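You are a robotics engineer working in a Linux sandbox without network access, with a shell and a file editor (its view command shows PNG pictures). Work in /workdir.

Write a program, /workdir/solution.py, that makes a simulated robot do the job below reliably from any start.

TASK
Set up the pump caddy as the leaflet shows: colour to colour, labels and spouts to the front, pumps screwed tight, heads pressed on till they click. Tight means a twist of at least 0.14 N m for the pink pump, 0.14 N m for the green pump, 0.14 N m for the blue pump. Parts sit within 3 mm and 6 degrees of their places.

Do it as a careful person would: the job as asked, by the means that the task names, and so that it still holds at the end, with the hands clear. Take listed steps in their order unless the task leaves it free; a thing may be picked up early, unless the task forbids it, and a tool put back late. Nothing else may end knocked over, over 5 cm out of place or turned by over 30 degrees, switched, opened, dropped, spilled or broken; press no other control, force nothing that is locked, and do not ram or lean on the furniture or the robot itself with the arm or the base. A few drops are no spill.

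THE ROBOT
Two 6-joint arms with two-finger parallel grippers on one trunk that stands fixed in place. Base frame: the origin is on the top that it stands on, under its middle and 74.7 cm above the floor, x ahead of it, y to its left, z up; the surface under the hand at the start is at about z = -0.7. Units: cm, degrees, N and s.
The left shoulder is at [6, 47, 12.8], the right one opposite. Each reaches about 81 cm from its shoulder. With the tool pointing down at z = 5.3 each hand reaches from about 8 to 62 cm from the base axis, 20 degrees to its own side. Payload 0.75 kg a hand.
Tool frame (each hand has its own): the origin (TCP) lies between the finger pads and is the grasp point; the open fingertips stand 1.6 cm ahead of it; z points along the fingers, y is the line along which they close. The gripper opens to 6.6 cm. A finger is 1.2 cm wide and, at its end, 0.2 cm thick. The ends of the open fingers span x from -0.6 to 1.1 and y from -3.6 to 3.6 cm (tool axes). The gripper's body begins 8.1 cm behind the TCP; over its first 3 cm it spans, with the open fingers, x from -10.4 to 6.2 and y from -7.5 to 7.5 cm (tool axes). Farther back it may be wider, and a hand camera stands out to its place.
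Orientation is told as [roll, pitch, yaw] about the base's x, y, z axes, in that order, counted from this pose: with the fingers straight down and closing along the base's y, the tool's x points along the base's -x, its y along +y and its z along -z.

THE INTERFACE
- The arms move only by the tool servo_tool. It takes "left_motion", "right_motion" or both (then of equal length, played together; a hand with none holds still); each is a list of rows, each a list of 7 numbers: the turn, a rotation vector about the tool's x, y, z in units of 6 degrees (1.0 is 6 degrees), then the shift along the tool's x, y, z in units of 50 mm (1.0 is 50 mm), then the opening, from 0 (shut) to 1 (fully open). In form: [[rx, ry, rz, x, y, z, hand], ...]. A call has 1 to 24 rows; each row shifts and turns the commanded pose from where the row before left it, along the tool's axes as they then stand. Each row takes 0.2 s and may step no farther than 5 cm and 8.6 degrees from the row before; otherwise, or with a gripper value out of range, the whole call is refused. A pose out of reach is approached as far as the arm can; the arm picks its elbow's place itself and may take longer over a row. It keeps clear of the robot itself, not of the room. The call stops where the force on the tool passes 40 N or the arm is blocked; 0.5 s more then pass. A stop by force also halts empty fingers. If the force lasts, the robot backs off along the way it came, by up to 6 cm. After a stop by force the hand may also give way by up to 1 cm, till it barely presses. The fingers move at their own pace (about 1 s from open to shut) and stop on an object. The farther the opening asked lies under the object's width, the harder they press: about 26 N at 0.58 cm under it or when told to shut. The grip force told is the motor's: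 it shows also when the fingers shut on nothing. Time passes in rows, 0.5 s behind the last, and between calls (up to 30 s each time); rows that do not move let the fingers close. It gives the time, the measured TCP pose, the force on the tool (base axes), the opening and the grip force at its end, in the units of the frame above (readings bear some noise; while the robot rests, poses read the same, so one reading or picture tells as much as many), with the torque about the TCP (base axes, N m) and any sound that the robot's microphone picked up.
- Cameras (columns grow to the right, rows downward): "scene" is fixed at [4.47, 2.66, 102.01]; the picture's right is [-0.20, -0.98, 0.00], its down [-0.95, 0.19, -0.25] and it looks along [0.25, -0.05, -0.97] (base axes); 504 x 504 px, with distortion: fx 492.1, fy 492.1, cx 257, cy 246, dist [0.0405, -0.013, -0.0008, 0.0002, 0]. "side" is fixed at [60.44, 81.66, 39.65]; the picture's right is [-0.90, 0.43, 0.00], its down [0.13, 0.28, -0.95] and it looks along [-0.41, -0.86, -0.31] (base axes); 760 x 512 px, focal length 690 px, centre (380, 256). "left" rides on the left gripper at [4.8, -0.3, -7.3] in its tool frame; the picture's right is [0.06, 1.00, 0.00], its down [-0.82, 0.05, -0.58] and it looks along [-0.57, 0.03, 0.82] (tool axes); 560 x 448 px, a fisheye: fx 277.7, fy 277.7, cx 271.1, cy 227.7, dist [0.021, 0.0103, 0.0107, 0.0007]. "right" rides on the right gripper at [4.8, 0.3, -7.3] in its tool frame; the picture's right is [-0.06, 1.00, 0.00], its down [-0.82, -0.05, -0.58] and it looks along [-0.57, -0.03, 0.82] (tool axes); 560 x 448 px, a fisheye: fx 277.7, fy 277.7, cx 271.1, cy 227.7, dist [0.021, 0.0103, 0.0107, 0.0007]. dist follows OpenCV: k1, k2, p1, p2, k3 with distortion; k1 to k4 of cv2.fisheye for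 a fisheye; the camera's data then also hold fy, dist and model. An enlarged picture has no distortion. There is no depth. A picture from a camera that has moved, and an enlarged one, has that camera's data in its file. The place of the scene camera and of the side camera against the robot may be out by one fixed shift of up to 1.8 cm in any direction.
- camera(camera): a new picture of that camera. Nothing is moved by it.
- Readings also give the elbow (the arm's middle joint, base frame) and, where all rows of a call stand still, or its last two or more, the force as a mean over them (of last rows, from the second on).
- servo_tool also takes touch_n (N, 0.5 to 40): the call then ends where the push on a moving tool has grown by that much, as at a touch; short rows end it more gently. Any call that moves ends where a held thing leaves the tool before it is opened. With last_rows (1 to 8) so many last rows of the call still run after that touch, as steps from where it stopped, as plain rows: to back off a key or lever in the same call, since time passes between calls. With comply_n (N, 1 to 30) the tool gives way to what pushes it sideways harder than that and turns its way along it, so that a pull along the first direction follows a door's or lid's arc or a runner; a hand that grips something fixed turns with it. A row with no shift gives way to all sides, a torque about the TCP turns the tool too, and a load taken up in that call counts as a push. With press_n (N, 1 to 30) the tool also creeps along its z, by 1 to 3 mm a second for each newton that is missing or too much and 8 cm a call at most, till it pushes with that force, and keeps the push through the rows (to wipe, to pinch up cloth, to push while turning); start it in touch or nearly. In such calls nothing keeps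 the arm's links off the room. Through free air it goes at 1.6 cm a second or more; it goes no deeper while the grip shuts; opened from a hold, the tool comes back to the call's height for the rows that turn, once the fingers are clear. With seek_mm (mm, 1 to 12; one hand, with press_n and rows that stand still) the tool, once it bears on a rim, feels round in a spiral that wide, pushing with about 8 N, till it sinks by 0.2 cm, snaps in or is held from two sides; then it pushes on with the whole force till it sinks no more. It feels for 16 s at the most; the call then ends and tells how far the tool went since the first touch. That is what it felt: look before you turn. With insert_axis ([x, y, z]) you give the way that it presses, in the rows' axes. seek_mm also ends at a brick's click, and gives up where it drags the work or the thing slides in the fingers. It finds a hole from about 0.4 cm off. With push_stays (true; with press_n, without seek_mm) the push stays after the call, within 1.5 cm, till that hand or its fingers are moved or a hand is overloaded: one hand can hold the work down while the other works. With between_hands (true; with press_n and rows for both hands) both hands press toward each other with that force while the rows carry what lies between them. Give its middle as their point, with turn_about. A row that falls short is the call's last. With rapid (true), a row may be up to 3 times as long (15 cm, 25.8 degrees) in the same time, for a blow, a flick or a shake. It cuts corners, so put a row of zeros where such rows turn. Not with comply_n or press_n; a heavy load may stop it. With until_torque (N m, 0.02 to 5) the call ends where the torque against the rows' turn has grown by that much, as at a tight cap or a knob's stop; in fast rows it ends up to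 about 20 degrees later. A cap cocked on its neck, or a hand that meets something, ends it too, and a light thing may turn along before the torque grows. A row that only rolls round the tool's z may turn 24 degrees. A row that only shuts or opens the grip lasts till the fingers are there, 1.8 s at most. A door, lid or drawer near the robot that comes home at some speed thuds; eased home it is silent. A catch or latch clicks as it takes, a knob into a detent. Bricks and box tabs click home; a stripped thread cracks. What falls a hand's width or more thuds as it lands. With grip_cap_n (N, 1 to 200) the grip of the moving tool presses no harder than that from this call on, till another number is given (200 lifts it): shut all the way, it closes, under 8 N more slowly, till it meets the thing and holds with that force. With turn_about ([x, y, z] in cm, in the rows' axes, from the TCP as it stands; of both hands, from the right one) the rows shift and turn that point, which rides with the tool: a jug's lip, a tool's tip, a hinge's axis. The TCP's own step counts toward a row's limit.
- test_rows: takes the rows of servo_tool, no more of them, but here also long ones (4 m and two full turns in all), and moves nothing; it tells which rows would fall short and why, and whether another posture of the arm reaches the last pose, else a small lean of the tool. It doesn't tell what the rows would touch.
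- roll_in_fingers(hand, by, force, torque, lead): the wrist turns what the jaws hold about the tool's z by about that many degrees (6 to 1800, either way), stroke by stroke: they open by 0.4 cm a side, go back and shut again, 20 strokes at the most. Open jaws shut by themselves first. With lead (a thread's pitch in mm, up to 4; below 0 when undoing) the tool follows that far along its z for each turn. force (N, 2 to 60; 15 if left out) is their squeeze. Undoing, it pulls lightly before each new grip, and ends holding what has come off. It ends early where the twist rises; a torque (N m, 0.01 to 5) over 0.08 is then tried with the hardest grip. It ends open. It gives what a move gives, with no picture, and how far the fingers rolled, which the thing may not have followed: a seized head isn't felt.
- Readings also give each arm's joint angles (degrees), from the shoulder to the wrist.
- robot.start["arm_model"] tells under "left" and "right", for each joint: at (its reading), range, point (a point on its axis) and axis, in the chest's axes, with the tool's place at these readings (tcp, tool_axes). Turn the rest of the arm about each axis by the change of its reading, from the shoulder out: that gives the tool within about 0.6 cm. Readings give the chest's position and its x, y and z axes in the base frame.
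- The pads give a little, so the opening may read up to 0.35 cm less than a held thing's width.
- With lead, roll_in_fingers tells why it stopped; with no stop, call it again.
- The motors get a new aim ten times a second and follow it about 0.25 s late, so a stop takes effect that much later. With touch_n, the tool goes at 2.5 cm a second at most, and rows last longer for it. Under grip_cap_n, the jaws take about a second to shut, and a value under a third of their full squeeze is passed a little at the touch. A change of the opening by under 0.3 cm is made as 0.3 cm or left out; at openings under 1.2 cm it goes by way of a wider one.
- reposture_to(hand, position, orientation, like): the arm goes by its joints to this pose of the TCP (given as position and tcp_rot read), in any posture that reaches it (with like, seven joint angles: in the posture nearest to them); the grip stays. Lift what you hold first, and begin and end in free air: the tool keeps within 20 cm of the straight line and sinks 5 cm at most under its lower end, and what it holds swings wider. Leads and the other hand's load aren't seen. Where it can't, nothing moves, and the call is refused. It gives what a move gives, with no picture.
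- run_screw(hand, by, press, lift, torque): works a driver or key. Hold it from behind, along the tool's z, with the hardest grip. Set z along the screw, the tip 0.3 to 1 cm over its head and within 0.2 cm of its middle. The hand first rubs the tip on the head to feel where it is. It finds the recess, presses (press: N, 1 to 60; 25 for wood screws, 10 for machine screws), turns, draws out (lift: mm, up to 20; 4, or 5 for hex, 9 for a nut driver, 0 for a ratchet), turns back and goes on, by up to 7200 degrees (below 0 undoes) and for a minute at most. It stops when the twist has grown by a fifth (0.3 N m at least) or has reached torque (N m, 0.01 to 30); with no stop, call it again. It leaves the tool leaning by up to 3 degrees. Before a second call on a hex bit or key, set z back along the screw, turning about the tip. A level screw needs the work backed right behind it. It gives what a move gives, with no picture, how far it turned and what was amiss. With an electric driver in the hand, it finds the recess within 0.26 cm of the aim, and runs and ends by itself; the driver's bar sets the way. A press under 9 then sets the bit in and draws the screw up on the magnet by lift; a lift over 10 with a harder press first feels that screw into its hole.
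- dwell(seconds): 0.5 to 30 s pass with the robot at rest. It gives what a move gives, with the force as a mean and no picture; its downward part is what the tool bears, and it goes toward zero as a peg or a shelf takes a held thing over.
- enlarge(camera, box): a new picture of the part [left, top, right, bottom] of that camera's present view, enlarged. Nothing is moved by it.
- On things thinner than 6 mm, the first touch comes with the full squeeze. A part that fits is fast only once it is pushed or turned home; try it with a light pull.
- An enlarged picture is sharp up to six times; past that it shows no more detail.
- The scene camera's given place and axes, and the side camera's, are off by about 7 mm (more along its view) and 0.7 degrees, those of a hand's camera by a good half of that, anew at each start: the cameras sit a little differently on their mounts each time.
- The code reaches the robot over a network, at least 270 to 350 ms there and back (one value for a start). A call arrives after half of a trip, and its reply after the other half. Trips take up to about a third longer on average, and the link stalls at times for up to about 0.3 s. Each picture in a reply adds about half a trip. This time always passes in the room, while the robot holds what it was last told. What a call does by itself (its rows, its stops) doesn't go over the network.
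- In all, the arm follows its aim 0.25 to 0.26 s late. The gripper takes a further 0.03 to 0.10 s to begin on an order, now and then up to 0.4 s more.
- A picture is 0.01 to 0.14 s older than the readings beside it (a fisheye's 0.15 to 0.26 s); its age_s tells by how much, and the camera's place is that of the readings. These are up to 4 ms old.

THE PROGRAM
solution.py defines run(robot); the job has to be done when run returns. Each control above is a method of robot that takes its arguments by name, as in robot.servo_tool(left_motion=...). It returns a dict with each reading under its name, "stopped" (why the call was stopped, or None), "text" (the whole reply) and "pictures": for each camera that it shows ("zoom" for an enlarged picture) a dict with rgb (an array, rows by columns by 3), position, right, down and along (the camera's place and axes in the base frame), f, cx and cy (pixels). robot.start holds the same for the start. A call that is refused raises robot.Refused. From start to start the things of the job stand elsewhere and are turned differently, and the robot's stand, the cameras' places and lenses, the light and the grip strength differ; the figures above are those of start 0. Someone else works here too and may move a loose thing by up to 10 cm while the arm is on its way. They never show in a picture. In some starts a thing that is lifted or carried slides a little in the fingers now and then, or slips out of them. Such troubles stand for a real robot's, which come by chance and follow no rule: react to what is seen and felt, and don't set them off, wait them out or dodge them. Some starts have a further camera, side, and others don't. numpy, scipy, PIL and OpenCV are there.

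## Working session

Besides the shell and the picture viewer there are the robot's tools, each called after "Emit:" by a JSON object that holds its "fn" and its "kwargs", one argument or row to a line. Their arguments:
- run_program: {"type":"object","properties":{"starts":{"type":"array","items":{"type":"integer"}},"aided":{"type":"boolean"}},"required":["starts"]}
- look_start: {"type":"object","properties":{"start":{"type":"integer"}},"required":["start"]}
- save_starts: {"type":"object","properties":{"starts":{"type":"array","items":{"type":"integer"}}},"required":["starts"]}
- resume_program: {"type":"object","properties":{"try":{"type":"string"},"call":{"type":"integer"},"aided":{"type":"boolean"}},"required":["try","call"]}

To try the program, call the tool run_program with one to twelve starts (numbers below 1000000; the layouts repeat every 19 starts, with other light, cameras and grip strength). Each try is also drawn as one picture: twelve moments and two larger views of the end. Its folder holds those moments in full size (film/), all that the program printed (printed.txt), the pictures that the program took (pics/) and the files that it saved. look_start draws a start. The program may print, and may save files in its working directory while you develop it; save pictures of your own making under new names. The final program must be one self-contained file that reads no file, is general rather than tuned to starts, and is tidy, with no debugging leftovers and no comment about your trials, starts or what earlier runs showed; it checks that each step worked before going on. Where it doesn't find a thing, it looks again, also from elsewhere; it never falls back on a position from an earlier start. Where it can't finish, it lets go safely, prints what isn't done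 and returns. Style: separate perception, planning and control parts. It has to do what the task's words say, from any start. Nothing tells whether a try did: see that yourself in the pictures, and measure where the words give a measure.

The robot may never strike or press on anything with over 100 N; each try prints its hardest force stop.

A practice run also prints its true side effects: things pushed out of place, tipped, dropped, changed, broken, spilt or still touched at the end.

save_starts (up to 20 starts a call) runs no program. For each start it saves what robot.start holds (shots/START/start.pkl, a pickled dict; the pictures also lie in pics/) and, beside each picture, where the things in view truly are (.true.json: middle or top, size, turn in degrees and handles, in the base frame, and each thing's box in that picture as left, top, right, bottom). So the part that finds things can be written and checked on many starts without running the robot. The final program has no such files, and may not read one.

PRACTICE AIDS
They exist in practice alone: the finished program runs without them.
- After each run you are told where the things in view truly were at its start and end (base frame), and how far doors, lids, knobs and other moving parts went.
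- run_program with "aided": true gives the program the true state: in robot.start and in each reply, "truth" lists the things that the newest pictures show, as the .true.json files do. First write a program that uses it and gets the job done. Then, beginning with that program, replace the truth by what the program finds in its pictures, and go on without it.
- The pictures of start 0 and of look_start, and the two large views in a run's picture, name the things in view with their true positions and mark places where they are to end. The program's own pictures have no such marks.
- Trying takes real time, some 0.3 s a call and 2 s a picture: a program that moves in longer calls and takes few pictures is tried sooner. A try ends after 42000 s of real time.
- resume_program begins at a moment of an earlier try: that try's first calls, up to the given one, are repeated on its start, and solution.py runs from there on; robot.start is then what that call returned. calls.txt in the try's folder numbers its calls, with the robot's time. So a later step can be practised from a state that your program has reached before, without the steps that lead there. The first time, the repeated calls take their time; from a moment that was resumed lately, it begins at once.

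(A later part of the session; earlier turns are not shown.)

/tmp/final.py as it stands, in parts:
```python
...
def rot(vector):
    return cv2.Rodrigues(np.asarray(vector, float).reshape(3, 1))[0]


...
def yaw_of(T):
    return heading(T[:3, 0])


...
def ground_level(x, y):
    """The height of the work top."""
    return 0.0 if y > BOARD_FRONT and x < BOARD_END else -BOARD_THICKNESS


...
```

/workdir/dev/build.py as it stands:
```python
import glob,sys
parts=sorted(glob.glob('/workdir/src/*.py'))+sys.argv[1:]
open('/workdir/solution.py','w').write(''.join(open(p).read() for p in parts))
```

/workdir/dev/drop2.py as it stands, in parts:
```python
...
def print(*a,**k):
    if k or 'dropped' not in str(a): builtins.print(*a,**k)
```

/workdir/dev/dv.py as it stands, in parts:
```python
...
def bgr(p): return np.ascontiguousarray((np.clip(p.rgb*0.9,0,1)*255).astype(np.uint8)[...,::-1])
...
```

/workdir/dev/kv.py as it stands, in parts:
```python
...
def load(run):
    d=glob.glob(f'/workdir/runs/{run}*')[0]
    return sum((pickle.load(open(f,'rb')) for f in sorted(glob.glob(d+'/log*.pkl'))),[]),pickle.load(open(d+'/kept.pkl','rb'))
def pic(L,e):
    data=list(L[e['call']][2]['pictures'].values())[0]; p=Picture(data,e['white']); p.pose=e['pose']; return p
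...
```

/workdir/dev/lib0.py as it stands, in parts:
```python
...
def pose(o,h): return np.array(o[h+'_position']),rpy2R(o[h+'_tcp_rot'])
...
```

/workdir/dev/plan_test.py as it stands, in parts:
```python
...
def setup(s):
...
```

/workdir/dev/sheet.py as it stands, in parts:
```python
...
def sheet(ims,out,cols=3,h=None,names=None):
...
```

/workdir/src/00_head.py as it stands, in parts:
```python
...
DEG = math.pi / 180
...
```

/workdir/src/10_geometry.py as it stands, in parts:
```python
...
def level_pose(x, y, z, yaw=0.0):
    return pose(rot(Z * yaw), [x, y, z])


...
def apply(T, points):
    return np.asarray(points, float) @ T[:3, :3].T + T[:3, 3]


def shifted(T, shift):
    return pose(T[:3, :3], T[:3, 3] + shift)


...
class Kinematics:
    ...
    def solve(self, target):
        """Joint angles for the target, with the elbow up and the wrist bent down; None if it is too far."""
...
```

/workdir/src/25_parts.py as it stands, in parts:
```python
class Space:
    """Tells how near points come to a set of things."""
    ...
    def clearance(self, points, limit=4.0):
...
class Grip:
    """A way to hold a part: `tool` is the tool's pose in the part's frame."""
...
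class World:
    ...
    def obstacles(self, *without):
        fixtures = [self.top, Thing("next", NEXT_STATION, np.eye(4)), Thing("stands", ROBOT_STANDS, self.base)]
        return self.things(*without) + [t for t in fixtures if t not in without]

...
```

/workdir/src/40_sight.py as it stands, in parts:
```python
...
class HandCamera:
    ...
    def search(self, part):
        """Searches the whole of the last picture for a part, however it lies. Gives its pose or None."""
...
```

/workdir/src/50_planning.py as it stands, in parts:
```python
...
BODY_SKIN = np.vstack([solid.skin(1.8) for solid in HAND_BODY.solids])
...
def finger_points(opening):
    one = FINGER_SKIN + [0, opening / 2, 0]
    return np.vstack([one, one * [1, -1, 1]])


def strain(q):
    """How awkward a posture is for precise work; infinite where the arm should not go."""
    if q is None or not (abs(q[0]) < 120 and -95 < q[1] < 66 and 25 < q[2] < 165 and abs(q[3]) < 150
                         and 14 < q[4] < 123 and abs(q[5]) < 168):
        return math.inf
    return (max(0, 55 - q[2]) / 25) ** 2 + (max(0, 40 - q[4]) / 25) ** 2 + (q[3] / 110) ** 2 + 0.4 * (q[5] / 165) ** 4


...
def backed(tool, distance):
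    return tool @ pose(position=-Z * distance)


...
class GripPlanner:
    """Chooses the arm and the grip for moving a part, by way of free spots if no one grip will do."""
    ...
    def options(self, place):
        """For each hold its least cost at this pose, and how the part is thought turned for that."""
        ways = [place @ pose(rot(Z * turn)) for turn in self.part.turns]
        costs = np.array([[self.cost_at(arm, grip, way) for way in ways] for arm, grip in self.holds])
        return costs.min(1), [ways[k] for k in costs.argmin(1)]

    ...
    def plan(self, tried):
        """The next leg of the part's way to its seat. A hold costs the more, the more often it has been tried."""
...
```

```bash
cd /workdir/dev && cat > t62.py <<'EOF'
# why is a head by the rack not to be gripped?
from plan_test import *
s=int(sys.argv[1]); x,y,yaw=map(float,sys.argv[2:5])
W,arms=setup(s)
for q in W.parts: q.pose=q.seat; q.seated=True
p=W.heads[0]; p.seated=False; p.pose=level_pose(x,y,0,yaw*DEG)
print('rack',W.rack.pose[:3,3],'shoulders',[a.shoulder for a in arms])
things=W.obstacles(p)
def who(pts): return '%.2f %s'%min((Space([o]).clearance(pts),o.name) for o in things)
for a in arms:
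  for side in (90,270):
    for off in (0,-35,35):
      for lean in (0,-15,-30,-45,-60,15,30,45,60):
        g=Grip([0,0,1.75],side+off,lean,[0.2,0,0.8],2.5); T=p.pose@g.tool
        if T[0,2]<-0.01: continue
        qs=[a.solve(t) for t in (T,backed(T,4.5),shifted(T,2*Z))]
        if qs[0] is None: continue
        if abs(qs[0][5])>168: continue
        print(a.side[0],side,off,lean,np.round(qs[0]).astype(int),['%.1f'%strain(q) for q in qs],who(apply(T,finger_points(3.7))),'|',who(apply(T,BODY_SKIN)))
EOF
python3 t62.py 4 22.2 -1.9 85
```

```text
rack [ 25.50   4.06   0.00] shoulders [array([-47.88, -22.53,  12.03]), array([ 45.99, -27.45,  12.03])]
l 90 0 45 [  65   65   32   27   45  141] ['1.2', '0.3', '1.3'] 0.93 top | -1.79 caddy
l 90 0 60 [  64   58   53   65   27  102] ['0.7', '0.8', '0.6'] 1.04 top | -2.73 top
l 90 35 45 [  74   61   38  -20   38 -152] ['0.8', '0.4', '0.9'] 0.37 rack | 0.24 caddy
l 90 35 60 [  75   56   58  -65   17 -107] ['1.2', '1.4', '1.1'] 0.47 rack | -2.73 top
l 270 0 -45 [ 66  66  28  26  47 -38] ['1.2', '0.1', '1.4'] 0.79 top | -0.46 blue head
l 270 0 -60 [ 64  58  52  63  27 -76] ['0.6', '0.8', '0.6'] 0.87 top | -2.24 blue bottle
l 270 35 -45 [ 74  62  36 -19  40  27] ['0.6', '0.1', '0.7'] 0.21 rack | 0.89 blue bottle
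l 270 35 -60 [ 75  56  57 -62  18  70] ['1.1', '1.4', '1.0'] 0.38 rack | -0.11 caddy
r 90 0 0 [ 46  10 117   0  53 -42] ['0.0', '0.0', '0.0'] -0.42 rack | 1.10 rack
r 90 0 15 [ 51  17 108 -10  68 -32] ['0.0', '0.0', '0.0'] 0.10 rack | -0.07 blue head
r 90 0 30 [ 55  26  98 -16  82 -27] ['0.0', '0.0', '0.0'] 0.88 top | -1.80 blue bottle
r 90 0 45 [ 58  35  89 -21  96 -25] ['0.0', '0.0', '0.0'] 0.93 top | -1.79 caddy
r 90 0 60 [ 60  45  81 -26 110 -24] ['0.1', '0.1', '0.1'] 1.04 top | -2.73 top
r 90 -35 0 [ 46  10 117   0  53  -7] ['0.0', '0.0', '0.0'] -0.42 rack | 1.10 rack
r 90 -35 15 [ 47  19 105  -2  71  -5] ['0.0', '0.0', '0.0'] -0.40 rack | 0.49 rack
r 90 -35 30 [48 29 92 -3 88 -5] ['0.0', '0.0', '0.0'] -0.31 rack | 0.40 blue bottle
r 90 -35 45 [ 48  40  81  -4 105  -4] ['0.0', '0.0', '0.0'] 0.33 rack | -1.10 caddy
r 90 -35 60 [ 48  50  70  -5 120  -5] ['0.0', 'inf', '0.0'] 0.94 caddy | -2.73 top
r 90 35 0 [ 46  10 117   0  53 -77] ['0.0', '0.0', '0.0'] -0.42 rack | 1.10 rack
r 90 35 15 [ 55  13 114 -16  60 -59] ['0.0', '0.0', '0.0'] -0.35 rack | 1.52 rack
r 90 35 30 [ 61  19 110 -28  69 -47] ['0.1', '0.1', '0.1'] -0.22 rack | 1.12 caddy
r 90 35 45 [ 67  26 106 -37  80 -39] ['0.1', '0.1', '0.1'] 0.37 rack | 0.24 caddy
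r 90 35 60 [ 70  34 101 -44  90 -34] ['0.2', '0.1', '0.2'] 0.47 rack | -2.73 top
r 270 0 0 [  46   10  118    0   53  138] ['0.2', '0.2', '0.2'] -0.42 rack | 1.60 rack
r 270 0 -15 [ 51  17 108 -10  67 148] ['0.3', '0.3', '0.3'] -0.26 rack | 1.81 rack
r 270 0 -30 [ 55  25  99 -16  82 153] ['0.3', '0.3', '0.3'] 0.78 top | 2.09 rack
r 270 0 -45 [ 58  34  90 -21  96 155] ['0.3', '0.3', '0.3'] 0.79 top | -0.46 blue head
r 270 0 -60 [ 60  44  81 -26 110 156] ['0.4', '0.4', '0.4'] 0.87 top | -2.24 blue bottle
r 270 35 0 [  46   10  117    0   53  103] ['0.1', '0.1', '0.1'] -0.43 rack | 1.60 rack
r 270 35 -15 [ 54  13 114 -16  59 120] ['0.1', '0.1', '0.1'] -0.33 rack | 1.48 rack
r 270 35 -30 [ 61  18 110 -28  69 132] ['0.2', '0.2', '0.2'] -0.27 rack | 1.75 rack
r 270 35 -45 [ 66  26 106 -37  80 141] ['0.3', '0.3', '0.3'] 0.21 rack | 0.89 blue bottle
r 270 35 -60 [ 70  34 102 -44  91 146] ['0.4', '0.4', '0.4'] 0.38 rack | -0.11 caddy
```

View /workdir/runs/039_start479/film.png

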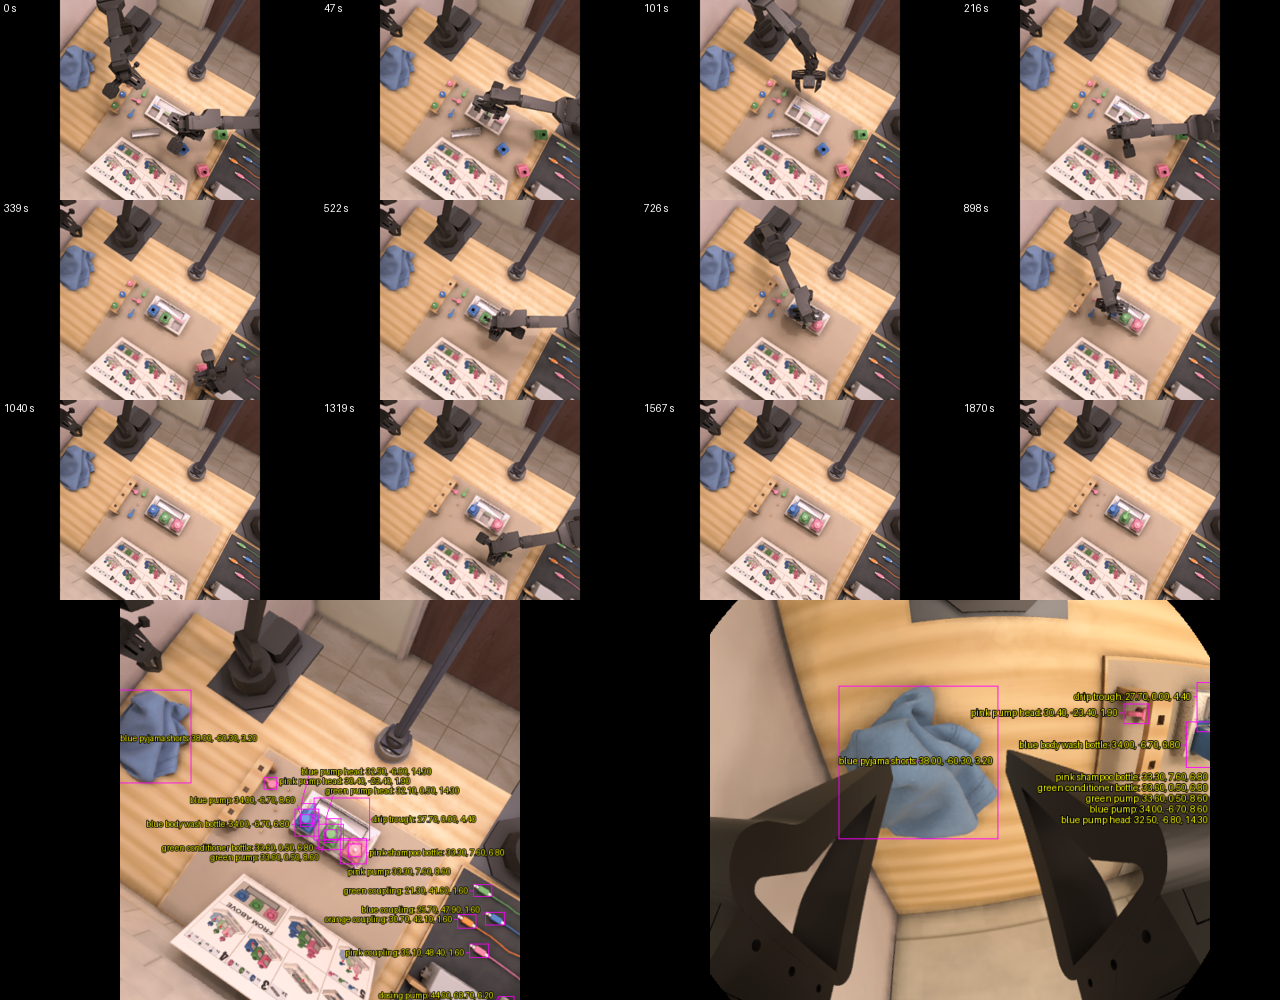

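```bash
cd /workdir/dev && cat > t63.py <<'EOF'
from plan_test import *
s=int(sys.argv[1]); x,y,yaw=map(float,sys.argv[2:5])
W,arms=setup(s)
for q in W.parts: q.pose=q.seat; q.seated=True
p=W.heads[0]; p.seated=False; R0=W.rack.pose.copy()
for dx,dy,dyaw in ((0,0,0),(0.3,0,0),(0.6,0,0),(0,-0.3,0),(0,-0.6,0),(0,0,-6),(0,0,6),(0,0,12),(0,0,-12)):
    p.pose=level_pose(x+dx,y+dy,0,(yaw+dyaw)*DEG); G=GripPlanner(arms,W,p); t0=time.time()
    takes,_=G.options(p.pose); ok=np.flatnonzero(takes<math.inf)
    n=[0]; h=G.has_route
    def hr(leg): n[0]+=1; return h(leg)
    G.has_route=hr
    try: leg=G.plan({}); r='%s %d %.1f %s'%(leg.arm.side,leg.grip.lean,leg.cost,leg.end[:2,3])
    except Trouble: r='FAIL'
    print(dx,dy,dyaw,'takes',[(G.holds[k][0].side[0],G.holds[k][1].lean) for k in ok],'routes tried',n[0],r,'%.0fs'%(time.time()-t0),flush=True)
EOF
timeout 550 python3 t63.py 4 22.2 -1.9 85; grep -nE "^(POCKET|BOTTLE|SLOT|CADDY|TROUGH)" ../src/20_models.py; awk '$2>1000 && $2<1330' ../runs/039_start479/calls.txt | awk '{ if ($2-l>12) print; l=$2 }'
```

```text
0 0 0 takes [('l', -45), ('r', -30), ('r', -30), ('r', -45)] routes tried 23 right -45 8.1 [  0.48  12.00] 71s
0.3 0 0 takes [('r', 30), ('r', -30), ('r', -30)] routes tried 21 right -30 10.7 [18.26 -0.29] 71s
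0.6 0 0 takes [('r', 30), ('r', -30)] routes tried 1 right -30 4.5 [  0.48  16.00] 18s
0 -0.3 0 takes [('l', 45), ('l', -45), ('r', 45), ('r', -30), ('r', -30), ('r', -45)] routes tried 24 right -45 7.8 [  0.48  12.00] 76s
0 -0.6 0 takes [('r', -30), ('r', -30)] routes tried 18 right -30 9.3 [18.26 -0.29] 60s
0 0 -6 takes [('r', 30), ('r', -30), ('r', -30)] routes tried 21 right -30 11.2 [18.26 -0.29] 66s
0 0 6 takes [('r', -30), ('r', -30), ('r', -30)] routes tried 3 right -30 5.5 [  5.48  16.00] 21s
0 0 12 takes [('r', 30), ('r', -30), ('r', -30)] routes tried 20 right -30 10.7 [18.26 -0.29] 62s
0 0 -12 takes [('r', -30), ('r', -30), ('r', -30)] routes tried 20 right -30 11.6 [18.26 -0.29] 61s
10:CADDY_SIZE = np.array([22.44, 12.44, 3.6])
11:POCKET_PITCH, POCKET_Y, POCKET_WIDTH, POCKET_FLOOR = 7.2, 2.65, 5.04, 0.8
13:SLOT_Y, SLOT_SIZE, SLOT_FLOOR = -3.43, (16.23, 4.02), 2.6
14:TROUGH_SIZE, TROUGH_WALL = np.array([16.0, 3.8, 2.0]), 0.15
15:BOTTLE_WIDTH, BOTTLE_SHOULDER, BOTTLE_HEIGHT = 4.84, 9.08, 10.5
511 1000.1 s servo_tool
513 1032.0 s servo_tool
532 1110.5 s servo_tool
550 1189.4 s servo_tool
```

```bash
cd /workdir && cat > dev/t64.py <<'EOF'
# inspections of seated bottles: how often does a view say 'not done' or 'not seen'?
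import re,glob,collections
n=collections.Counter(); yaws=[]
for f in sorted(glob.glob('runs/02[2-9]*/log.txt')+glob.glob('runs/03*/log.txt')):
    if '028_' in f: continue
    late=False
    for l in open(f):
        if 'LEG' in l and 'pump' in l: late=True
        m=re.search(r"\[(\d+) .*inspect (\w+ bottle) (\w+) (\w+) (\w+) (.*)",l)
        if m:
            n[late,m[3],m[4],m[5]]+=1
            if late and m[4]=='False' or late and m[3]=='False': print(f[5:17],m[1],m[2],m[3],m[4],m[6][7:])
print(n)
EOF
python3 dev/t64.py | tail -40; awk '$2>1180 && $2<1480' runs/039_start479/calls.txt | awk '{printf "%s%s ", (NR%10==1? "["$1" "$2"]":""), substr($4,1,1)}'
```

```text
022_start193 665 blue bottle False True 
022_start193 667 blue bottle False True 
022_start193 669 blue bottle False True 
022_start193 993 pink bottle False True 
022_start193 993 green bottle False True 
022_start193 993 blue bottle False True 
022_start193 995 pink bottle False True 
022_start193 995 green bottle False True 
022_start193 995 blue bottle False True 
022_start193 997 pink bottle False True 
022_start193 997 green bottle False True 
022_start193 997 blue bottle False True 
Counter({(False, 'True', 'True', 'False'): 325, (True, 'True', 'True', 'False'): 84, (True, 'False', 'True', 'True'): 12})
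[550 1189.4]s s s s c s c s s s [560 1205.8]c s s c s c s s s s [570 1222.3]s s s s c s c r s r [580 1242.4]s c s s s s c e e r [590 1261.8]s c s c s c s c s c [600 1285.5]s c s s s c s s s s [610 1312.9]c s s s s s s s s c [620 1328.5]s c r s c s c s s s [630 1345.5]c s s s c s c s s s [640 1368.3]s s s s s s s c s s [650 1382.6]s s s s s s s s s c [660 1397.0]s s s s s s s s c s [670 1411.3]s s s s s s s s c s [680 1425.6]s s s s s s s s s c [690 1440.0]s s s s s s s r s s [700 1462.1]c s s s s s s s s s [710 1476.5]c s c 
```

```bash
cd /workdir && awk '$2>935 && $2<1190' runs/039_start479/calls.txt | awk '{printf "%s%s ", (NR%10==1? "["$1" "$2"]":""), substr($4,1,1)}'; echo; sed -n '/^def bottle_shape/,/^def pump_shape/p' src/20_models.py; python3 dev/build.py dev/rec.py
cd dev && cat > t65.py <<'EOF'
# heads standing by or under the rack: does the planner find a way?
from plan_test import *
seed,N=int(sys.argv[1]),int(sys.argv[2]); rng=np.random.default_rng(seed); fails=0
def chain(arms,W,p):
    txt=''
    for k in range(5):
        try: leg=GripPlanner(arms,W,p).plan({})
        except Trouble as t: return txt+'FAIL'
        txt+='%s%d w%.1f/%.1f%s'%(leg.arm.side[0].upper(),leg.grip.lean,leg.grip.width,leg.cost,'' if leg.final else '>(%d,%d)'%tuple(leg.end[:2,3])); p.pose=leg.end
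        if leg.final: return txt
    return txt+'FAIL'
for n in range(N):
    s=rng.integers(19); W,arms=setup(s)
    p=W.heads[rng.integers(3)]; P0=p.pose.copy()
    for q in W.parts:
        if q is not p: q.pose=q.seat; q.seated=True
    sp=Space(W.obstacles(p,W.top))
    while 1:
        d,a,t=rng.uniform(3,10),rng.uniform(0,6.3),rng.uniform(-30,30)*DEG
        P=shifted(P0,d*np.array([math.cos(a),math.sin(a),0])); P[:3,:3]=rot(Z*t)@P[:3,:3]
        P[2,3]=ground_level(*P[:2,3])
        if P[0,3]>20.5 and sp.clearance(apply(P,p.shape.skin))>0.8: break
    if len(sys.argv)>3 and str(n) not in sys.argv[3].split(','): continue
    p.pose=P; t0=time.time(); takes=(GripPlanner(arms,W,p).options(P)[0]<math.inf).sum()
    txt='%d L%d %s (%.1f,%.1f) yaw %.0f takes %d: '%(n,s,p.colour,*P[:2,3],yaw_of(P)/DEG,takes)+(chain(arms,W,p) if takes else 'FAIL')
    fails+='FAIL' in txt
    print(txt,'%.0fs'%(time.time()-t0),flush=True)
print('fails',fails,'of',N)
EOF
head -8 dv.py; (OMP_NUM_THREADS=1 nohup python3 t65.py 1 24 > /tmp/a.txt 2>&1 &)
```

```text
[487 941.5]s s c s s s s c e e [497 956.2]r s c s c s c s r s [507 980.3]c s c s s c s s s s [517 1039.7]c e e r s c s r s c [527 1068.1]s c s s c s s s s c [537 1118.8]e r s c s r s c s c [547 1155.2]s s c s 
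def bottle_shape(colour, labelled=False, topped=0):
    """`topped` is 1 with its pump on, 2 with the head too."""
    half = BOTTLE_WIDTH / 2
    toppings = [(pump_shape(colour), COLLAR_SEAT), (head_shape(colour), COLLAR_SEAT + HEAD_SEAT)][:topped]
    label = Mark(upright_oblong(0, -half - 0.02, LABEL_HEIGHT, *LABEL_SIZE), -Y, colour, way=-1)
    return Shape([Solid(block([-half, -half, 0], [half, half, BOTTLE_SHOULDER], 0.6, 0.55, 0.5), colour),
                  Solid(lathe((1.16, BOTTLE_SHOULDER), (1.16, 10.2), (1.1, BOTTLE_HEIGHT)), colour),
                  *[Solid(solid.vertices + Z * z, solid.edge)
                    for shape, z in toppings for solid in shape.solids if solid.middle[2] > 0]],
                 ([] if topped else [Mark(ring(0.875, BOTTLE_HEIGHT), Z, "dark")]) + ([label] if labelled else []))


def pump_shape(colour):
import glob,pickle,sys,json,time
for _p in sorted(glob.glob('/workdir/src/*.py')): exec(compile(open(_p).read(),_p,'exec'))
from sheet import sheet
np.set_printoptions(precision=2,suppress=True,linewidth=190,floatmode='fixed',sign=' ')
def rpy2R(rpy): return Rotation.from_euler('xyz',rpy,degrees=True).as_matrix()@FINGERS_DOWN
def read_pose(o,h): return pose(rpy2R(o[h+'_tcp_rot']),o[h+'_position'])
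def bgr(p): return np.ascontiguousarray((np.clip(p.rgb*0.9,0,1)*255).astype(np.uint8)[...,::-1])
def draw(p,fit=None,things=(),k=2):
```

Emit:
{"fn": "run_program", "kwargs": {
  "starts": [479],
  "aided": false
}}

```text
start 479: the program ran to its end; ended at 1335 s after 711 calls; force stops 0; side effects: none; picture: runs/040_start479/film.png
truly, at the start (base frame, cm): pink shampoo bottle middle [44.0, 30.8, 6.0], turned -133.0 degrees; green conditioner bottle middle [23.8, 29.1, 6.0], turned -144.0 degrees; blue body wash bottle middle [41.2, 16.8, 6.0], turned 163.0 degrees; drip trough middle [45.6, -3.9, 1.8], turned 132.0 degrees; pink pump middle [29.4, -25.3, 7.0], turned -87.0 degrees; pink pump head middle [34.2, -18.8, 1.9], turned 12.0 degrees; green pump middle [43.4, -24.5, 7.0], turned -87.0 degrees; green pump head middle [27.5, -17.4, 1.9], turned -87.0 degrees; blue pump middle [36.4, -24.9, 7.0], turned -87.0 degrees; blue pump head middle [41.5, -16.6, 1.9], turned -87.0 degrees; pump caddy middle [31.1, 0.3, 2.6], turned -87.0 degrees; caddy work board middle [47.0, 1.2, 4.5], turned -87.0 degrees; caddy leaflet middle [63.6, 8.1, 14.0], turned -87.0 degrees; orange coupling middle [30.7, 42.1, 1.6], turned -95.0 degrees; green coupling middle [21.3, 41.6, 1.6], turned -95.0 degrees; inlet block middle [47.0, 46.8, 4.7], turned -87.0 degrees
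truly, at the end (base frame, cm): pink shampoo bottle middle [33.3, 7.6, 6.8], turned -88.0 degrees; green conditioner bottle middle [33.6, 0.5, 6.8], turned -178.0 degrees; blue body wash bottle middle [34.0, -6.7, 6.8], turned -88.0 degrees; drip trough middle [27.6, 0.2, 4.4], turned 93.0 degrees; pink pump middle [33.3, 7.6, 8.6], turned -95.0 degrees; pink pump head middle [31.8, 7.6, 14.3], turned -87.0 degrees; green pump middle [33.6, 0.5, 8.6], turned -67.0 degrees; green pump head middle [32.2, 0.4, 14.3], turned -87.0 degrees; blue pump middle [34.0, -6.7, 8.6], turned -51.0 degrees; blue pump head middle [32.5, -6.8, 14.3], turned -87.0 degrees; blue pyjama shorts middle [38.0, -60.3, 3.2], its own corners (two of the hem, then the upper outer ends) [[37.2, -65.1, 0.0], [49.0, -63.9, 0.0], [49.8, -52.9, 0.3], [34.7, -51.2, 0.2]], the middle of its top edge [45.5, -57.7, 0.0], 19% lying open; blue coupling middle [25.7, 47.9, 1.6], turned -95.0 degrees; pink coupling middle [35.1, 48.4, 1.6], turned -95.0 degrees; orange coupling middle [30.7, 42.1, 1.6], turned -95.0 degrees; green coupling middle [21.3, 41.6, 1.6], turned -95.0 degrees; dosing pump middle [44.6, 68.7, 6.2], turned -87.0 degrees
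The pump caddy is set up. Twist read on the pumps: pink 0.28, green 0.26, blue 0.27 N m.
```

```bash
cd /workdir; grep -nE "green bottle side|LEG green bottle|inspect green bottle" runs/040_start479/log.txt | cut -c1-130; cat dev/kv.py; sed -n '/^class Picture/,/^def hidden/p' src/30_vision.py; cat /tmp/a.txt
```

```text
176:[129 270] green bottle side 1 coloured 0.02 facing 0.48
177:[129 270] green bottle side 2 coloured 0.39 facing 0.57
178:[129 270] LEG green bottle left lean -15 at [ 0.00  0.00  7.40] cost 0.26 True [ 0.00  2.65  0.80]
262:[192 392] inspect green bottle False True True None
270:[198 407] inspect green bottle False True True None
316:[208 427] green bottle side 3 coloured 0.00 facing 0.29
329:[210 431] green bottle side 3 coloured 0.00 facing 0.42
333:[212 436] green bottle side 1 coloured 0.89 facing 0.42
334:[212 436] LEG green bottle left lean -15 at [ 0.00  0.00  7.40] cost 0.53 True [ 0.00  2.65  0.80]
378:[238 485] green bottle side 0 coloured 0.50 facing 0.62
379:[238 485] inspect green bottle True True False (array([-0.04,  2.71,  0.74]), '-0.0')
# usage: kv.py RUN cols height crop(0/1) call[,call..]|name  -> v/a.png
from dv import *
def load(run):
    d=glob.glob(f'/workdir/runs/{run}*')[0]
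    return sum((pickle.load(open(f,'rb')) for f in sorted(glob.glob(d+'/log*.pkl'))),[]),pickle.load(open(d+'/kept.pkl','rb'))
def pic(L,e):
    data=list(L[e['call']][2]['pictures'].values())[0]; p=Picture(data,e['white']); p.pose=e['pose']; return p
def overlay(L,es,k=2,crop=False,marks=True):
    p=pic(L,es[-1]); im=cv2.resize(bgr(p),None,fx=k,fy=k,interpolation=cv2.INTER_CUBIC)
    for e in es if marks else ():
        for x,y,m,s in e['marks']: cv2.circle(im,(int((x+.5)*k*16-8),int((y+.5)*k*16-8)),8*k,(0,255,0) if abs(m)<1.3 and s>.25 else (0,0,255) if s>.25 else (255,0,255),-1,cv2.LINE_AA,4)
    m=es[-1]['marks']
    if crop and len(m):
        c=(m[:,:2].min(0)+m[:,:2].max(0))/2*k; r=int((np.ptp(m[:,:2],axis=0).max()/2+15)*k); x,y=c.astype(int)
        im=cv2.copyMakeBorder(im,r,r,r,r,0)[y:y+2*r,x:x+2*r]
    return im
if __name__=='__main__':
    run,cols,h,crop,sel=sys.argv[1:6]; L,K=load(run)
    if sel[0].isdigit(): calls=[int(c) for c in sel.split(',')]
    else: calls=sorted({e['call'] for e in K if sel in e['things'][0][0]})
    ims=[]; calls=[max(k for k in range(c+1) if L[k][2].get('pictures')) for c in calls]
    for c in calls:
        es=[e for e in K if e['call']==c]
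        ims.append(overlay(L,es,3 if int(crop) else 2,int(crop)) if es else np.ascontiguousarray(list(L[c][2]['pictures'].values())[0]['rgb'][...,::-1]))
    sheet(ims,'/workdir/v/a.png',int(cols),int(h),[str(c) for c in calls])
class Picture:
    """A white-balanced picture with its lens. `pose` is the camera's: x right, y down, z along the view."""

    def __init__(self, data, white=None):
        self.f = np.array([data["f"], data.get("fy", data["f"])])
        self.centre = np.array([data["cx"], data["cy"]])
        self.fisheye = data.get("model") == "fisheye"
        self.dist = np.asarray(data.get("dist", np.zeros(5)), float)
        self.told = rigid(pose(np.c_[data["right"], data["down"], data["along"]], data["position"]))
        self.pose = self.told
        self.white = self.white_of(data["rgb"]) if white is None else white
        self.rgb = (data["rgb"] / self.white).astype(np.float32)
        self.size = np.array(self.rgb.shape[1::-1])
        self.hsv = cv2.cvtColor(cv2.GaussianBlur(self.rgb, (0, 0), 0.6), cv2.COLOR_RGB2HSV)
        self.arrived = np.zeros_like(self.rgb[..., 0])  # where something is known to have come into the view
        self.still_bare = np.zeros_like(self.arrived)  # where no part was found before and nothing has changed since
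        self._masks = {}

    @staticmethod
    def white_of(rgb):
        pixels = cv2.blur(rgb, (3, 3)).reshape(-1, 3).astype(float)
        darkest = pixels.min(1)
        return np.maximum(np.median(pixels[darkest >= np.percentile(darkest, 96)], axis=0), 1.0)

    def mask(self, colour):
        """How well each pixel fits the colour, from 0 to 1."""
        if colour not in self._masks:
            hue, saturation, value = cv2.split(self.hsv)
            low, high = HUE_RANGES[colour]
            off = abs((hue - (low + high) / 2 + 180) % 360 - 180) - (high - low) / 2
            self._masks[colour] = (ramp(off, 6, -2) * ramp(saturation, 0.14, 0.26)
                                   * ramp(saturation * value, 0.03, 0.06)).astype(np.float32)
        return self._masks[colour]

    def warmth(self):
        """How much more red than blue each pixel has."""
        red, _, blue = cv2.split(cv2.GaussianBlur(self.rgb, (0, 0), 1.0) + 0.01)
        return np.log(red / blue)

    def greyness(self, board_warmth):
        """How much greyer than the beige work board each pixel is, from 0 to 1."""
        coloured = np.max([self.mask(colour) for colour in COLOURS], axis=0)
        return (ramp(board_warmth - self.warmth, 0.025, 0.07) * (1 - coloured)).astype(np.float32)

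    def unlike(self, earlier):
        """How unlike an earlier picture from the same place each pixel is, from 0 to 1."""
        now, then = (np.log(cv2.GaussianBlur(picture.rgb, (0, 0), 0.8) + 0.15) for picture in (self, earlier))
        return ramp(abs(now - then - np.median(now - then, axis=(0, 1))).max(-1), 0.07, 0.17).astype(np.float32)

    def lens(self, local):
        """Pixels of points given in the camera's frame."""
        x, y, z = local[..., 0], local[..., 1], local[..., 2]
        if self.fisheye:
            r = np.maximum(np.hypot(x, y), 1e-9)
            angle = np.arctan2(r, z)
            scale = angle * np.polyval(np.r_[self.dist[3::-1], 1], np.minimum(angle, 1.4) ** 2) / r
            return np.stack([x * scale, y * scale], -1) * self.f + self.centre
        x, y = x / np.maximum(z, 1e-3), y / np.maximum(z, 1e-3)
        k1, k2, p1, p2, k3 = self.dist
        r2 = np.minimum(x * x + y * y, 1.5)
        scale = 1 + r2 * (k1 + r2 * (k2 + r2 * k3))
        return np.stack([x * scale + 2 * p1 * x * y + p2 * (r2 + 2 * x * x),
                         y * scale + 2 * p2 * x * y + p1 * (r2 + 2 * y * y)], -1) * self.f + self.centre

    def project(self, points):
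        return self.lens(apply(inverse(self.pose), points))

    def rays(self, pixels):
        pixels = np.asarray(pixels, float)
        flat = (pixels - self.centre) / self.f
        for _ in range(8):
            r = np.maximum(np.linalg.norm(flat, axis=-1, keepdims=True), 1e-9)
            local = np.concatenate([flat / r * np.sin(r), np.cos(r)] if self.fisheye else [flat, np.ones_like(r)], -1)
            flat = flat + 0.8 * (pixels - self.lens(local)) / self.f
        return unit(local) @ self.pose[:3, :3].T

    def on_level(self, pixels, z):
        """The points at height z that show at these pixels."""
        rays, eye = self.rays(pixels), self.pose[:3, 3]
        return eye + rays * ((z - eye[2]) / np.minimum(rays[..., 2:], -1e-3))

    def shows(self, pixels, margin=3.0):
        inside = np.all((pixels > margin) & (pixels < self.size - 1 - margin), axis=-1)
        if self.fisheye:
            inside &= np.linalg.norm((pixels - self.centre) / self.f, axis=-1) < 1.06
        return inside

    @staticmethod
    def sample(layer, pixels):
        pixels = np.atleast_2d(pixels).astype(np.float32)
        grid = pixels if pixels.ndim == 3 else pixels[:, None]
        values = cv2.remap(layer, grid, None, cv2.INTER_LINEAR, borderMode=cv2.BORDER_REPLICATE)
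        return values if pixels.ndim == 3 else values[:, 0]


# ======================================================================================
# Perception: fitting models to the edges in a picture
# ======================================================================================

def hidden(eye, points, things, own=None, skip=None, colour=None):
0 L8 green (23.4,4.7) yaw 27 takes 1: R45 w2.5/10.5>(19,8)R30 w2.5/3.8>(13,13)R0 w2.5/0.0 51s
1 L4 pink (20.7,-3.3) yaw 94 takes 16: R-15 w2.5/3.7>(10,-16)L-15 w2.5/0.2 33s
2 L12 green (21.7,1.6) yaw -6 takes 1: R45 w2.5/5.0 18s
3 L17 pink (23.8,3.5) yaw 28 takes 0: FAIL 0s
4 L1 blue (20.6,19.1) yaw -25 takes 43: R15 w2.5/0.3 1s
5 L4 blue (24.0,4.8) yaw -2 takes 0: FAIL 0s
6 L11 pink (21.2,-4.3) yaw -64 takes 14: R15 w2.5/1.4 1s
7 L17 pink (22.5,0.3) yaw -5 takes 0: FAIL 0s
8 L10 green (24.1,-8.6) yaw 10 takes 21: R-15 w2.5/0.3 1s
9 L5 pink (23.8,0.5) yaw 11 takes 0: FAIL 0s
10 L6 green (21.4,-3.7) yaw -6 takes 0: FAIL 0s
11 L13 pink (23.8,10.4) yaw 14 takes 0: FAIL 0s
12 L13 pink (23.1,3.3) yaw 8 takes 0: FAIL 0s
13 L15 blue (21.3,8.6) yaw -29 takes 1: R-30 w2.5/3.0 1s
14 L14 pink (21.0,3.3) yaw 2 takes 0: FAIL 0s
15 L10 blue (21.5,9.9) yaw -21 takes 0: FAIL 0s
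16 L12 green (21.3,-1.9) yaw -20 takes 3: R30 w2.5/3.2 1s
17 L14 pink (25.9,0.8) yaw -29 takes 0: FAIL 0s
18 L1 pink (22.1,7.1) yaw 6 takes 0: FAIL 0s
19 L0 pink (22.3,-0.1) yaw -11 takes 0: FAIL 0s
20 L12 pink (27.4,4.9) yaw -148 takes 1: R45 w2.5/7.7>(12,16)R-15 w2.5/0.4 20s
21 L9 blue (24.9,7.0) yaw 10 takes 0: FAIL 0s
22 L9 blue (21.6,11.8) yaw -26 takes 0: FAIL 0s
23 L4 blue (24.6,8.7) yaw -9 takes 0: FAIL 0s
fails 15 of 24
```

```bash
cd /workdir/dev && python3 - <<'EOF'
from kv import *
L,K=load('040_start479')
ims=[];cs=[129,192,208,210,212,238]
for c in cs:
    e=[e for e in K if e['call']==c][-1]; p=pic(L,e); print(c,list(L[c][2]['pictures']),e['white'])
    ims.append(bgr(p))
sheet(ims,'/workdir/v/a.png',3,400,[str(c) for c in cs])
EOF
grep -n "HUE_RANGES =" ../src/*; sed -n '170,177p;256,334p' ../runs/040_start479/log.txt | grep -E "green|fix" | cut -c1-130 | awk 'NR<22 || /examine|side/'; sed -n 374,379p ../runs/040_start479/log.txt | cut -c1-130
```

```text
129 ['left'] [ 254.00  254.00  254.00]
192 ['left'] [ 254.00  254.00  254.00]
208 ['left'] [ 254.00  254.00  254.00]
210 ['left'] [ 254.00  254.00  254.00]
212 ['left'] [ 254.00  254.00  254.00]
238 ['left'] [ 254.00  254.00  254.00]
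../src/30_vision.py:7:HUE_RANGES = {"pink": (318, 366), "green": (88, 160), "blue": (198, 240)}
[124 252] fix left sup 0.75 n 137 [-0.01 -0.02 -0.01  0.04  0.06 -0.04]
[129 270] fix left sup 0.82 n 16 [-0.01 -0.03 -0.03  0.01  0.14 -0.09]
[129 270] measure green bottle sup 0.85 n 100 [ 0.00 -0.02 -0.22  0.01 -0.20  0.09] at [-29.04  -5.63  -0.00]
[129 270] measure green bottle sup 0.84 n 99 [ 0.00 -0.03 -0.22  0.01 -0.22  0.29] at [-29.05  -5.63  -0.00]
[129 270] green bottle side 1 coloured 0.02 facing 0.48
[129 270] green bottle side 2 coloured 0.39 facing 0.57
[192 392] measure green bottle sup 0.54 n 61 [ 0.02  0.04 -0.02 -0.09  0.07 -0.47] at [-0.06  2.62  0.78]
[192 392] measure green bottle sup 0.54 n 61 [ 0.03  0.08 -0.04 -0.06  0.06 -0.36] at [-0.05  2.66  0.76]
[192 392] measure green bottle sup 0.54 n 61 [-0.02 -0.01 -0.03 -0.46  0.32 -0.67] at [-0.09  2.58  0.77]
[192 392] inspect green bottle False True True None
[198 407] fix right sup 0.87 n 140 [ 0.01  0.06 -0.02 -0.09  0.10  0.01]
[198 407] measure green bottle sup 0.54 n 62 [ 0.03  0.04 -0.00 -0.10  0.00 -1.19] at [-0.05  2.62  0.80]
[198 407] measure green bottle sup 0.54 n 62 [ 0.01  0.07 -0.02 -0.08 -0.01 -1.71] at [-0.06  2.66  0.78]
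[198 407] measure green bottle sup 0.54 n 61 [ 0.06 -0.02 -0.01 -0.59 -0.25 -1.19] at [-0.01  2.56  0.79]
[198 407] inspect green bottle False True True None
[202 414] measure green bottle sup 0.42 n 78 [-0.07  0.02 -0.06 -0.35 -0.31  0.90] at [-0.03  2.31  3.54]
[202 414] measure green bottle sup 0.49 n 91 [-0.13  0.00 -0.07 -0.50 -0.29  2.38] at [-0.09  2.30  3.53]
[202 414] green bottle cand 0.84 sup 0.42 [-0.03  2.31  3.54] [ 0.01 -0.01  1.00]
[202 414] measure green bottle sup 0.48 n 79 [-0.01 -0.00 -0.11 -1.03  1.60  0.08] at [ 0.02  4.78  5.91]
[202 414] measure green bottle sup 0.48 n 78 [-0.01 -0.01 -0.10 -0.98  1.59  0.12] at [ 0.02  4.77  5.92]
[202 414] green bottle cand 0.72 sup 0.48 [ 0.02  4.78  5.91] [-0.03  1.00  0.02]
[208 427] examine green bottle (array([ 0.00,  2.59,  0.78]), array([ 0.00, -0.00,  1.00]))
[208 427] green bottle side 3 coloured 0.00 facing 0.29
[210 431] examine green bottle (array([-0.03,  2.58,  0.80]), array([ 0.00, -0.00,  1.00]))
[210 431] green bottle side 3 coloured 0.00 facing 0.42
[212 436] examine green bottle (array([-0.06,  2.68,  0.73]), array([ 0.00, -0.00,  1.00]))
[212 436] green bottle side 1 coloured 0.89 facing 0.42
[238 485] inspect pink bottle True True False (array([-7.22,  2.87,  0.75]), '0.8')
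[238 485] measure green bottle sup 0.56 n 63 [-0.05  0.04 -0.06 -0.11  0.03 -0.12] at [-0.04  2.71  0.74]
[238 485] measure green bottle sup 0.56 n 63 [-0.04  0.08 -0.08 -0.08  0.06 -0.01] at [-0.04  2.75  0.72]
[238 485] measure green bottle sup 0.55 n 63 [-0.08 -0.02 -0.07 -0.66  0.30 -0.36] at [-0.08  2.64  0.73]
[238 485] green bottle side 0 coloured 0.50 facing 0.62
[238 485] inspect green bottle True True False (array([-0.04,  2.71,  0.74]), '-0.0')
```

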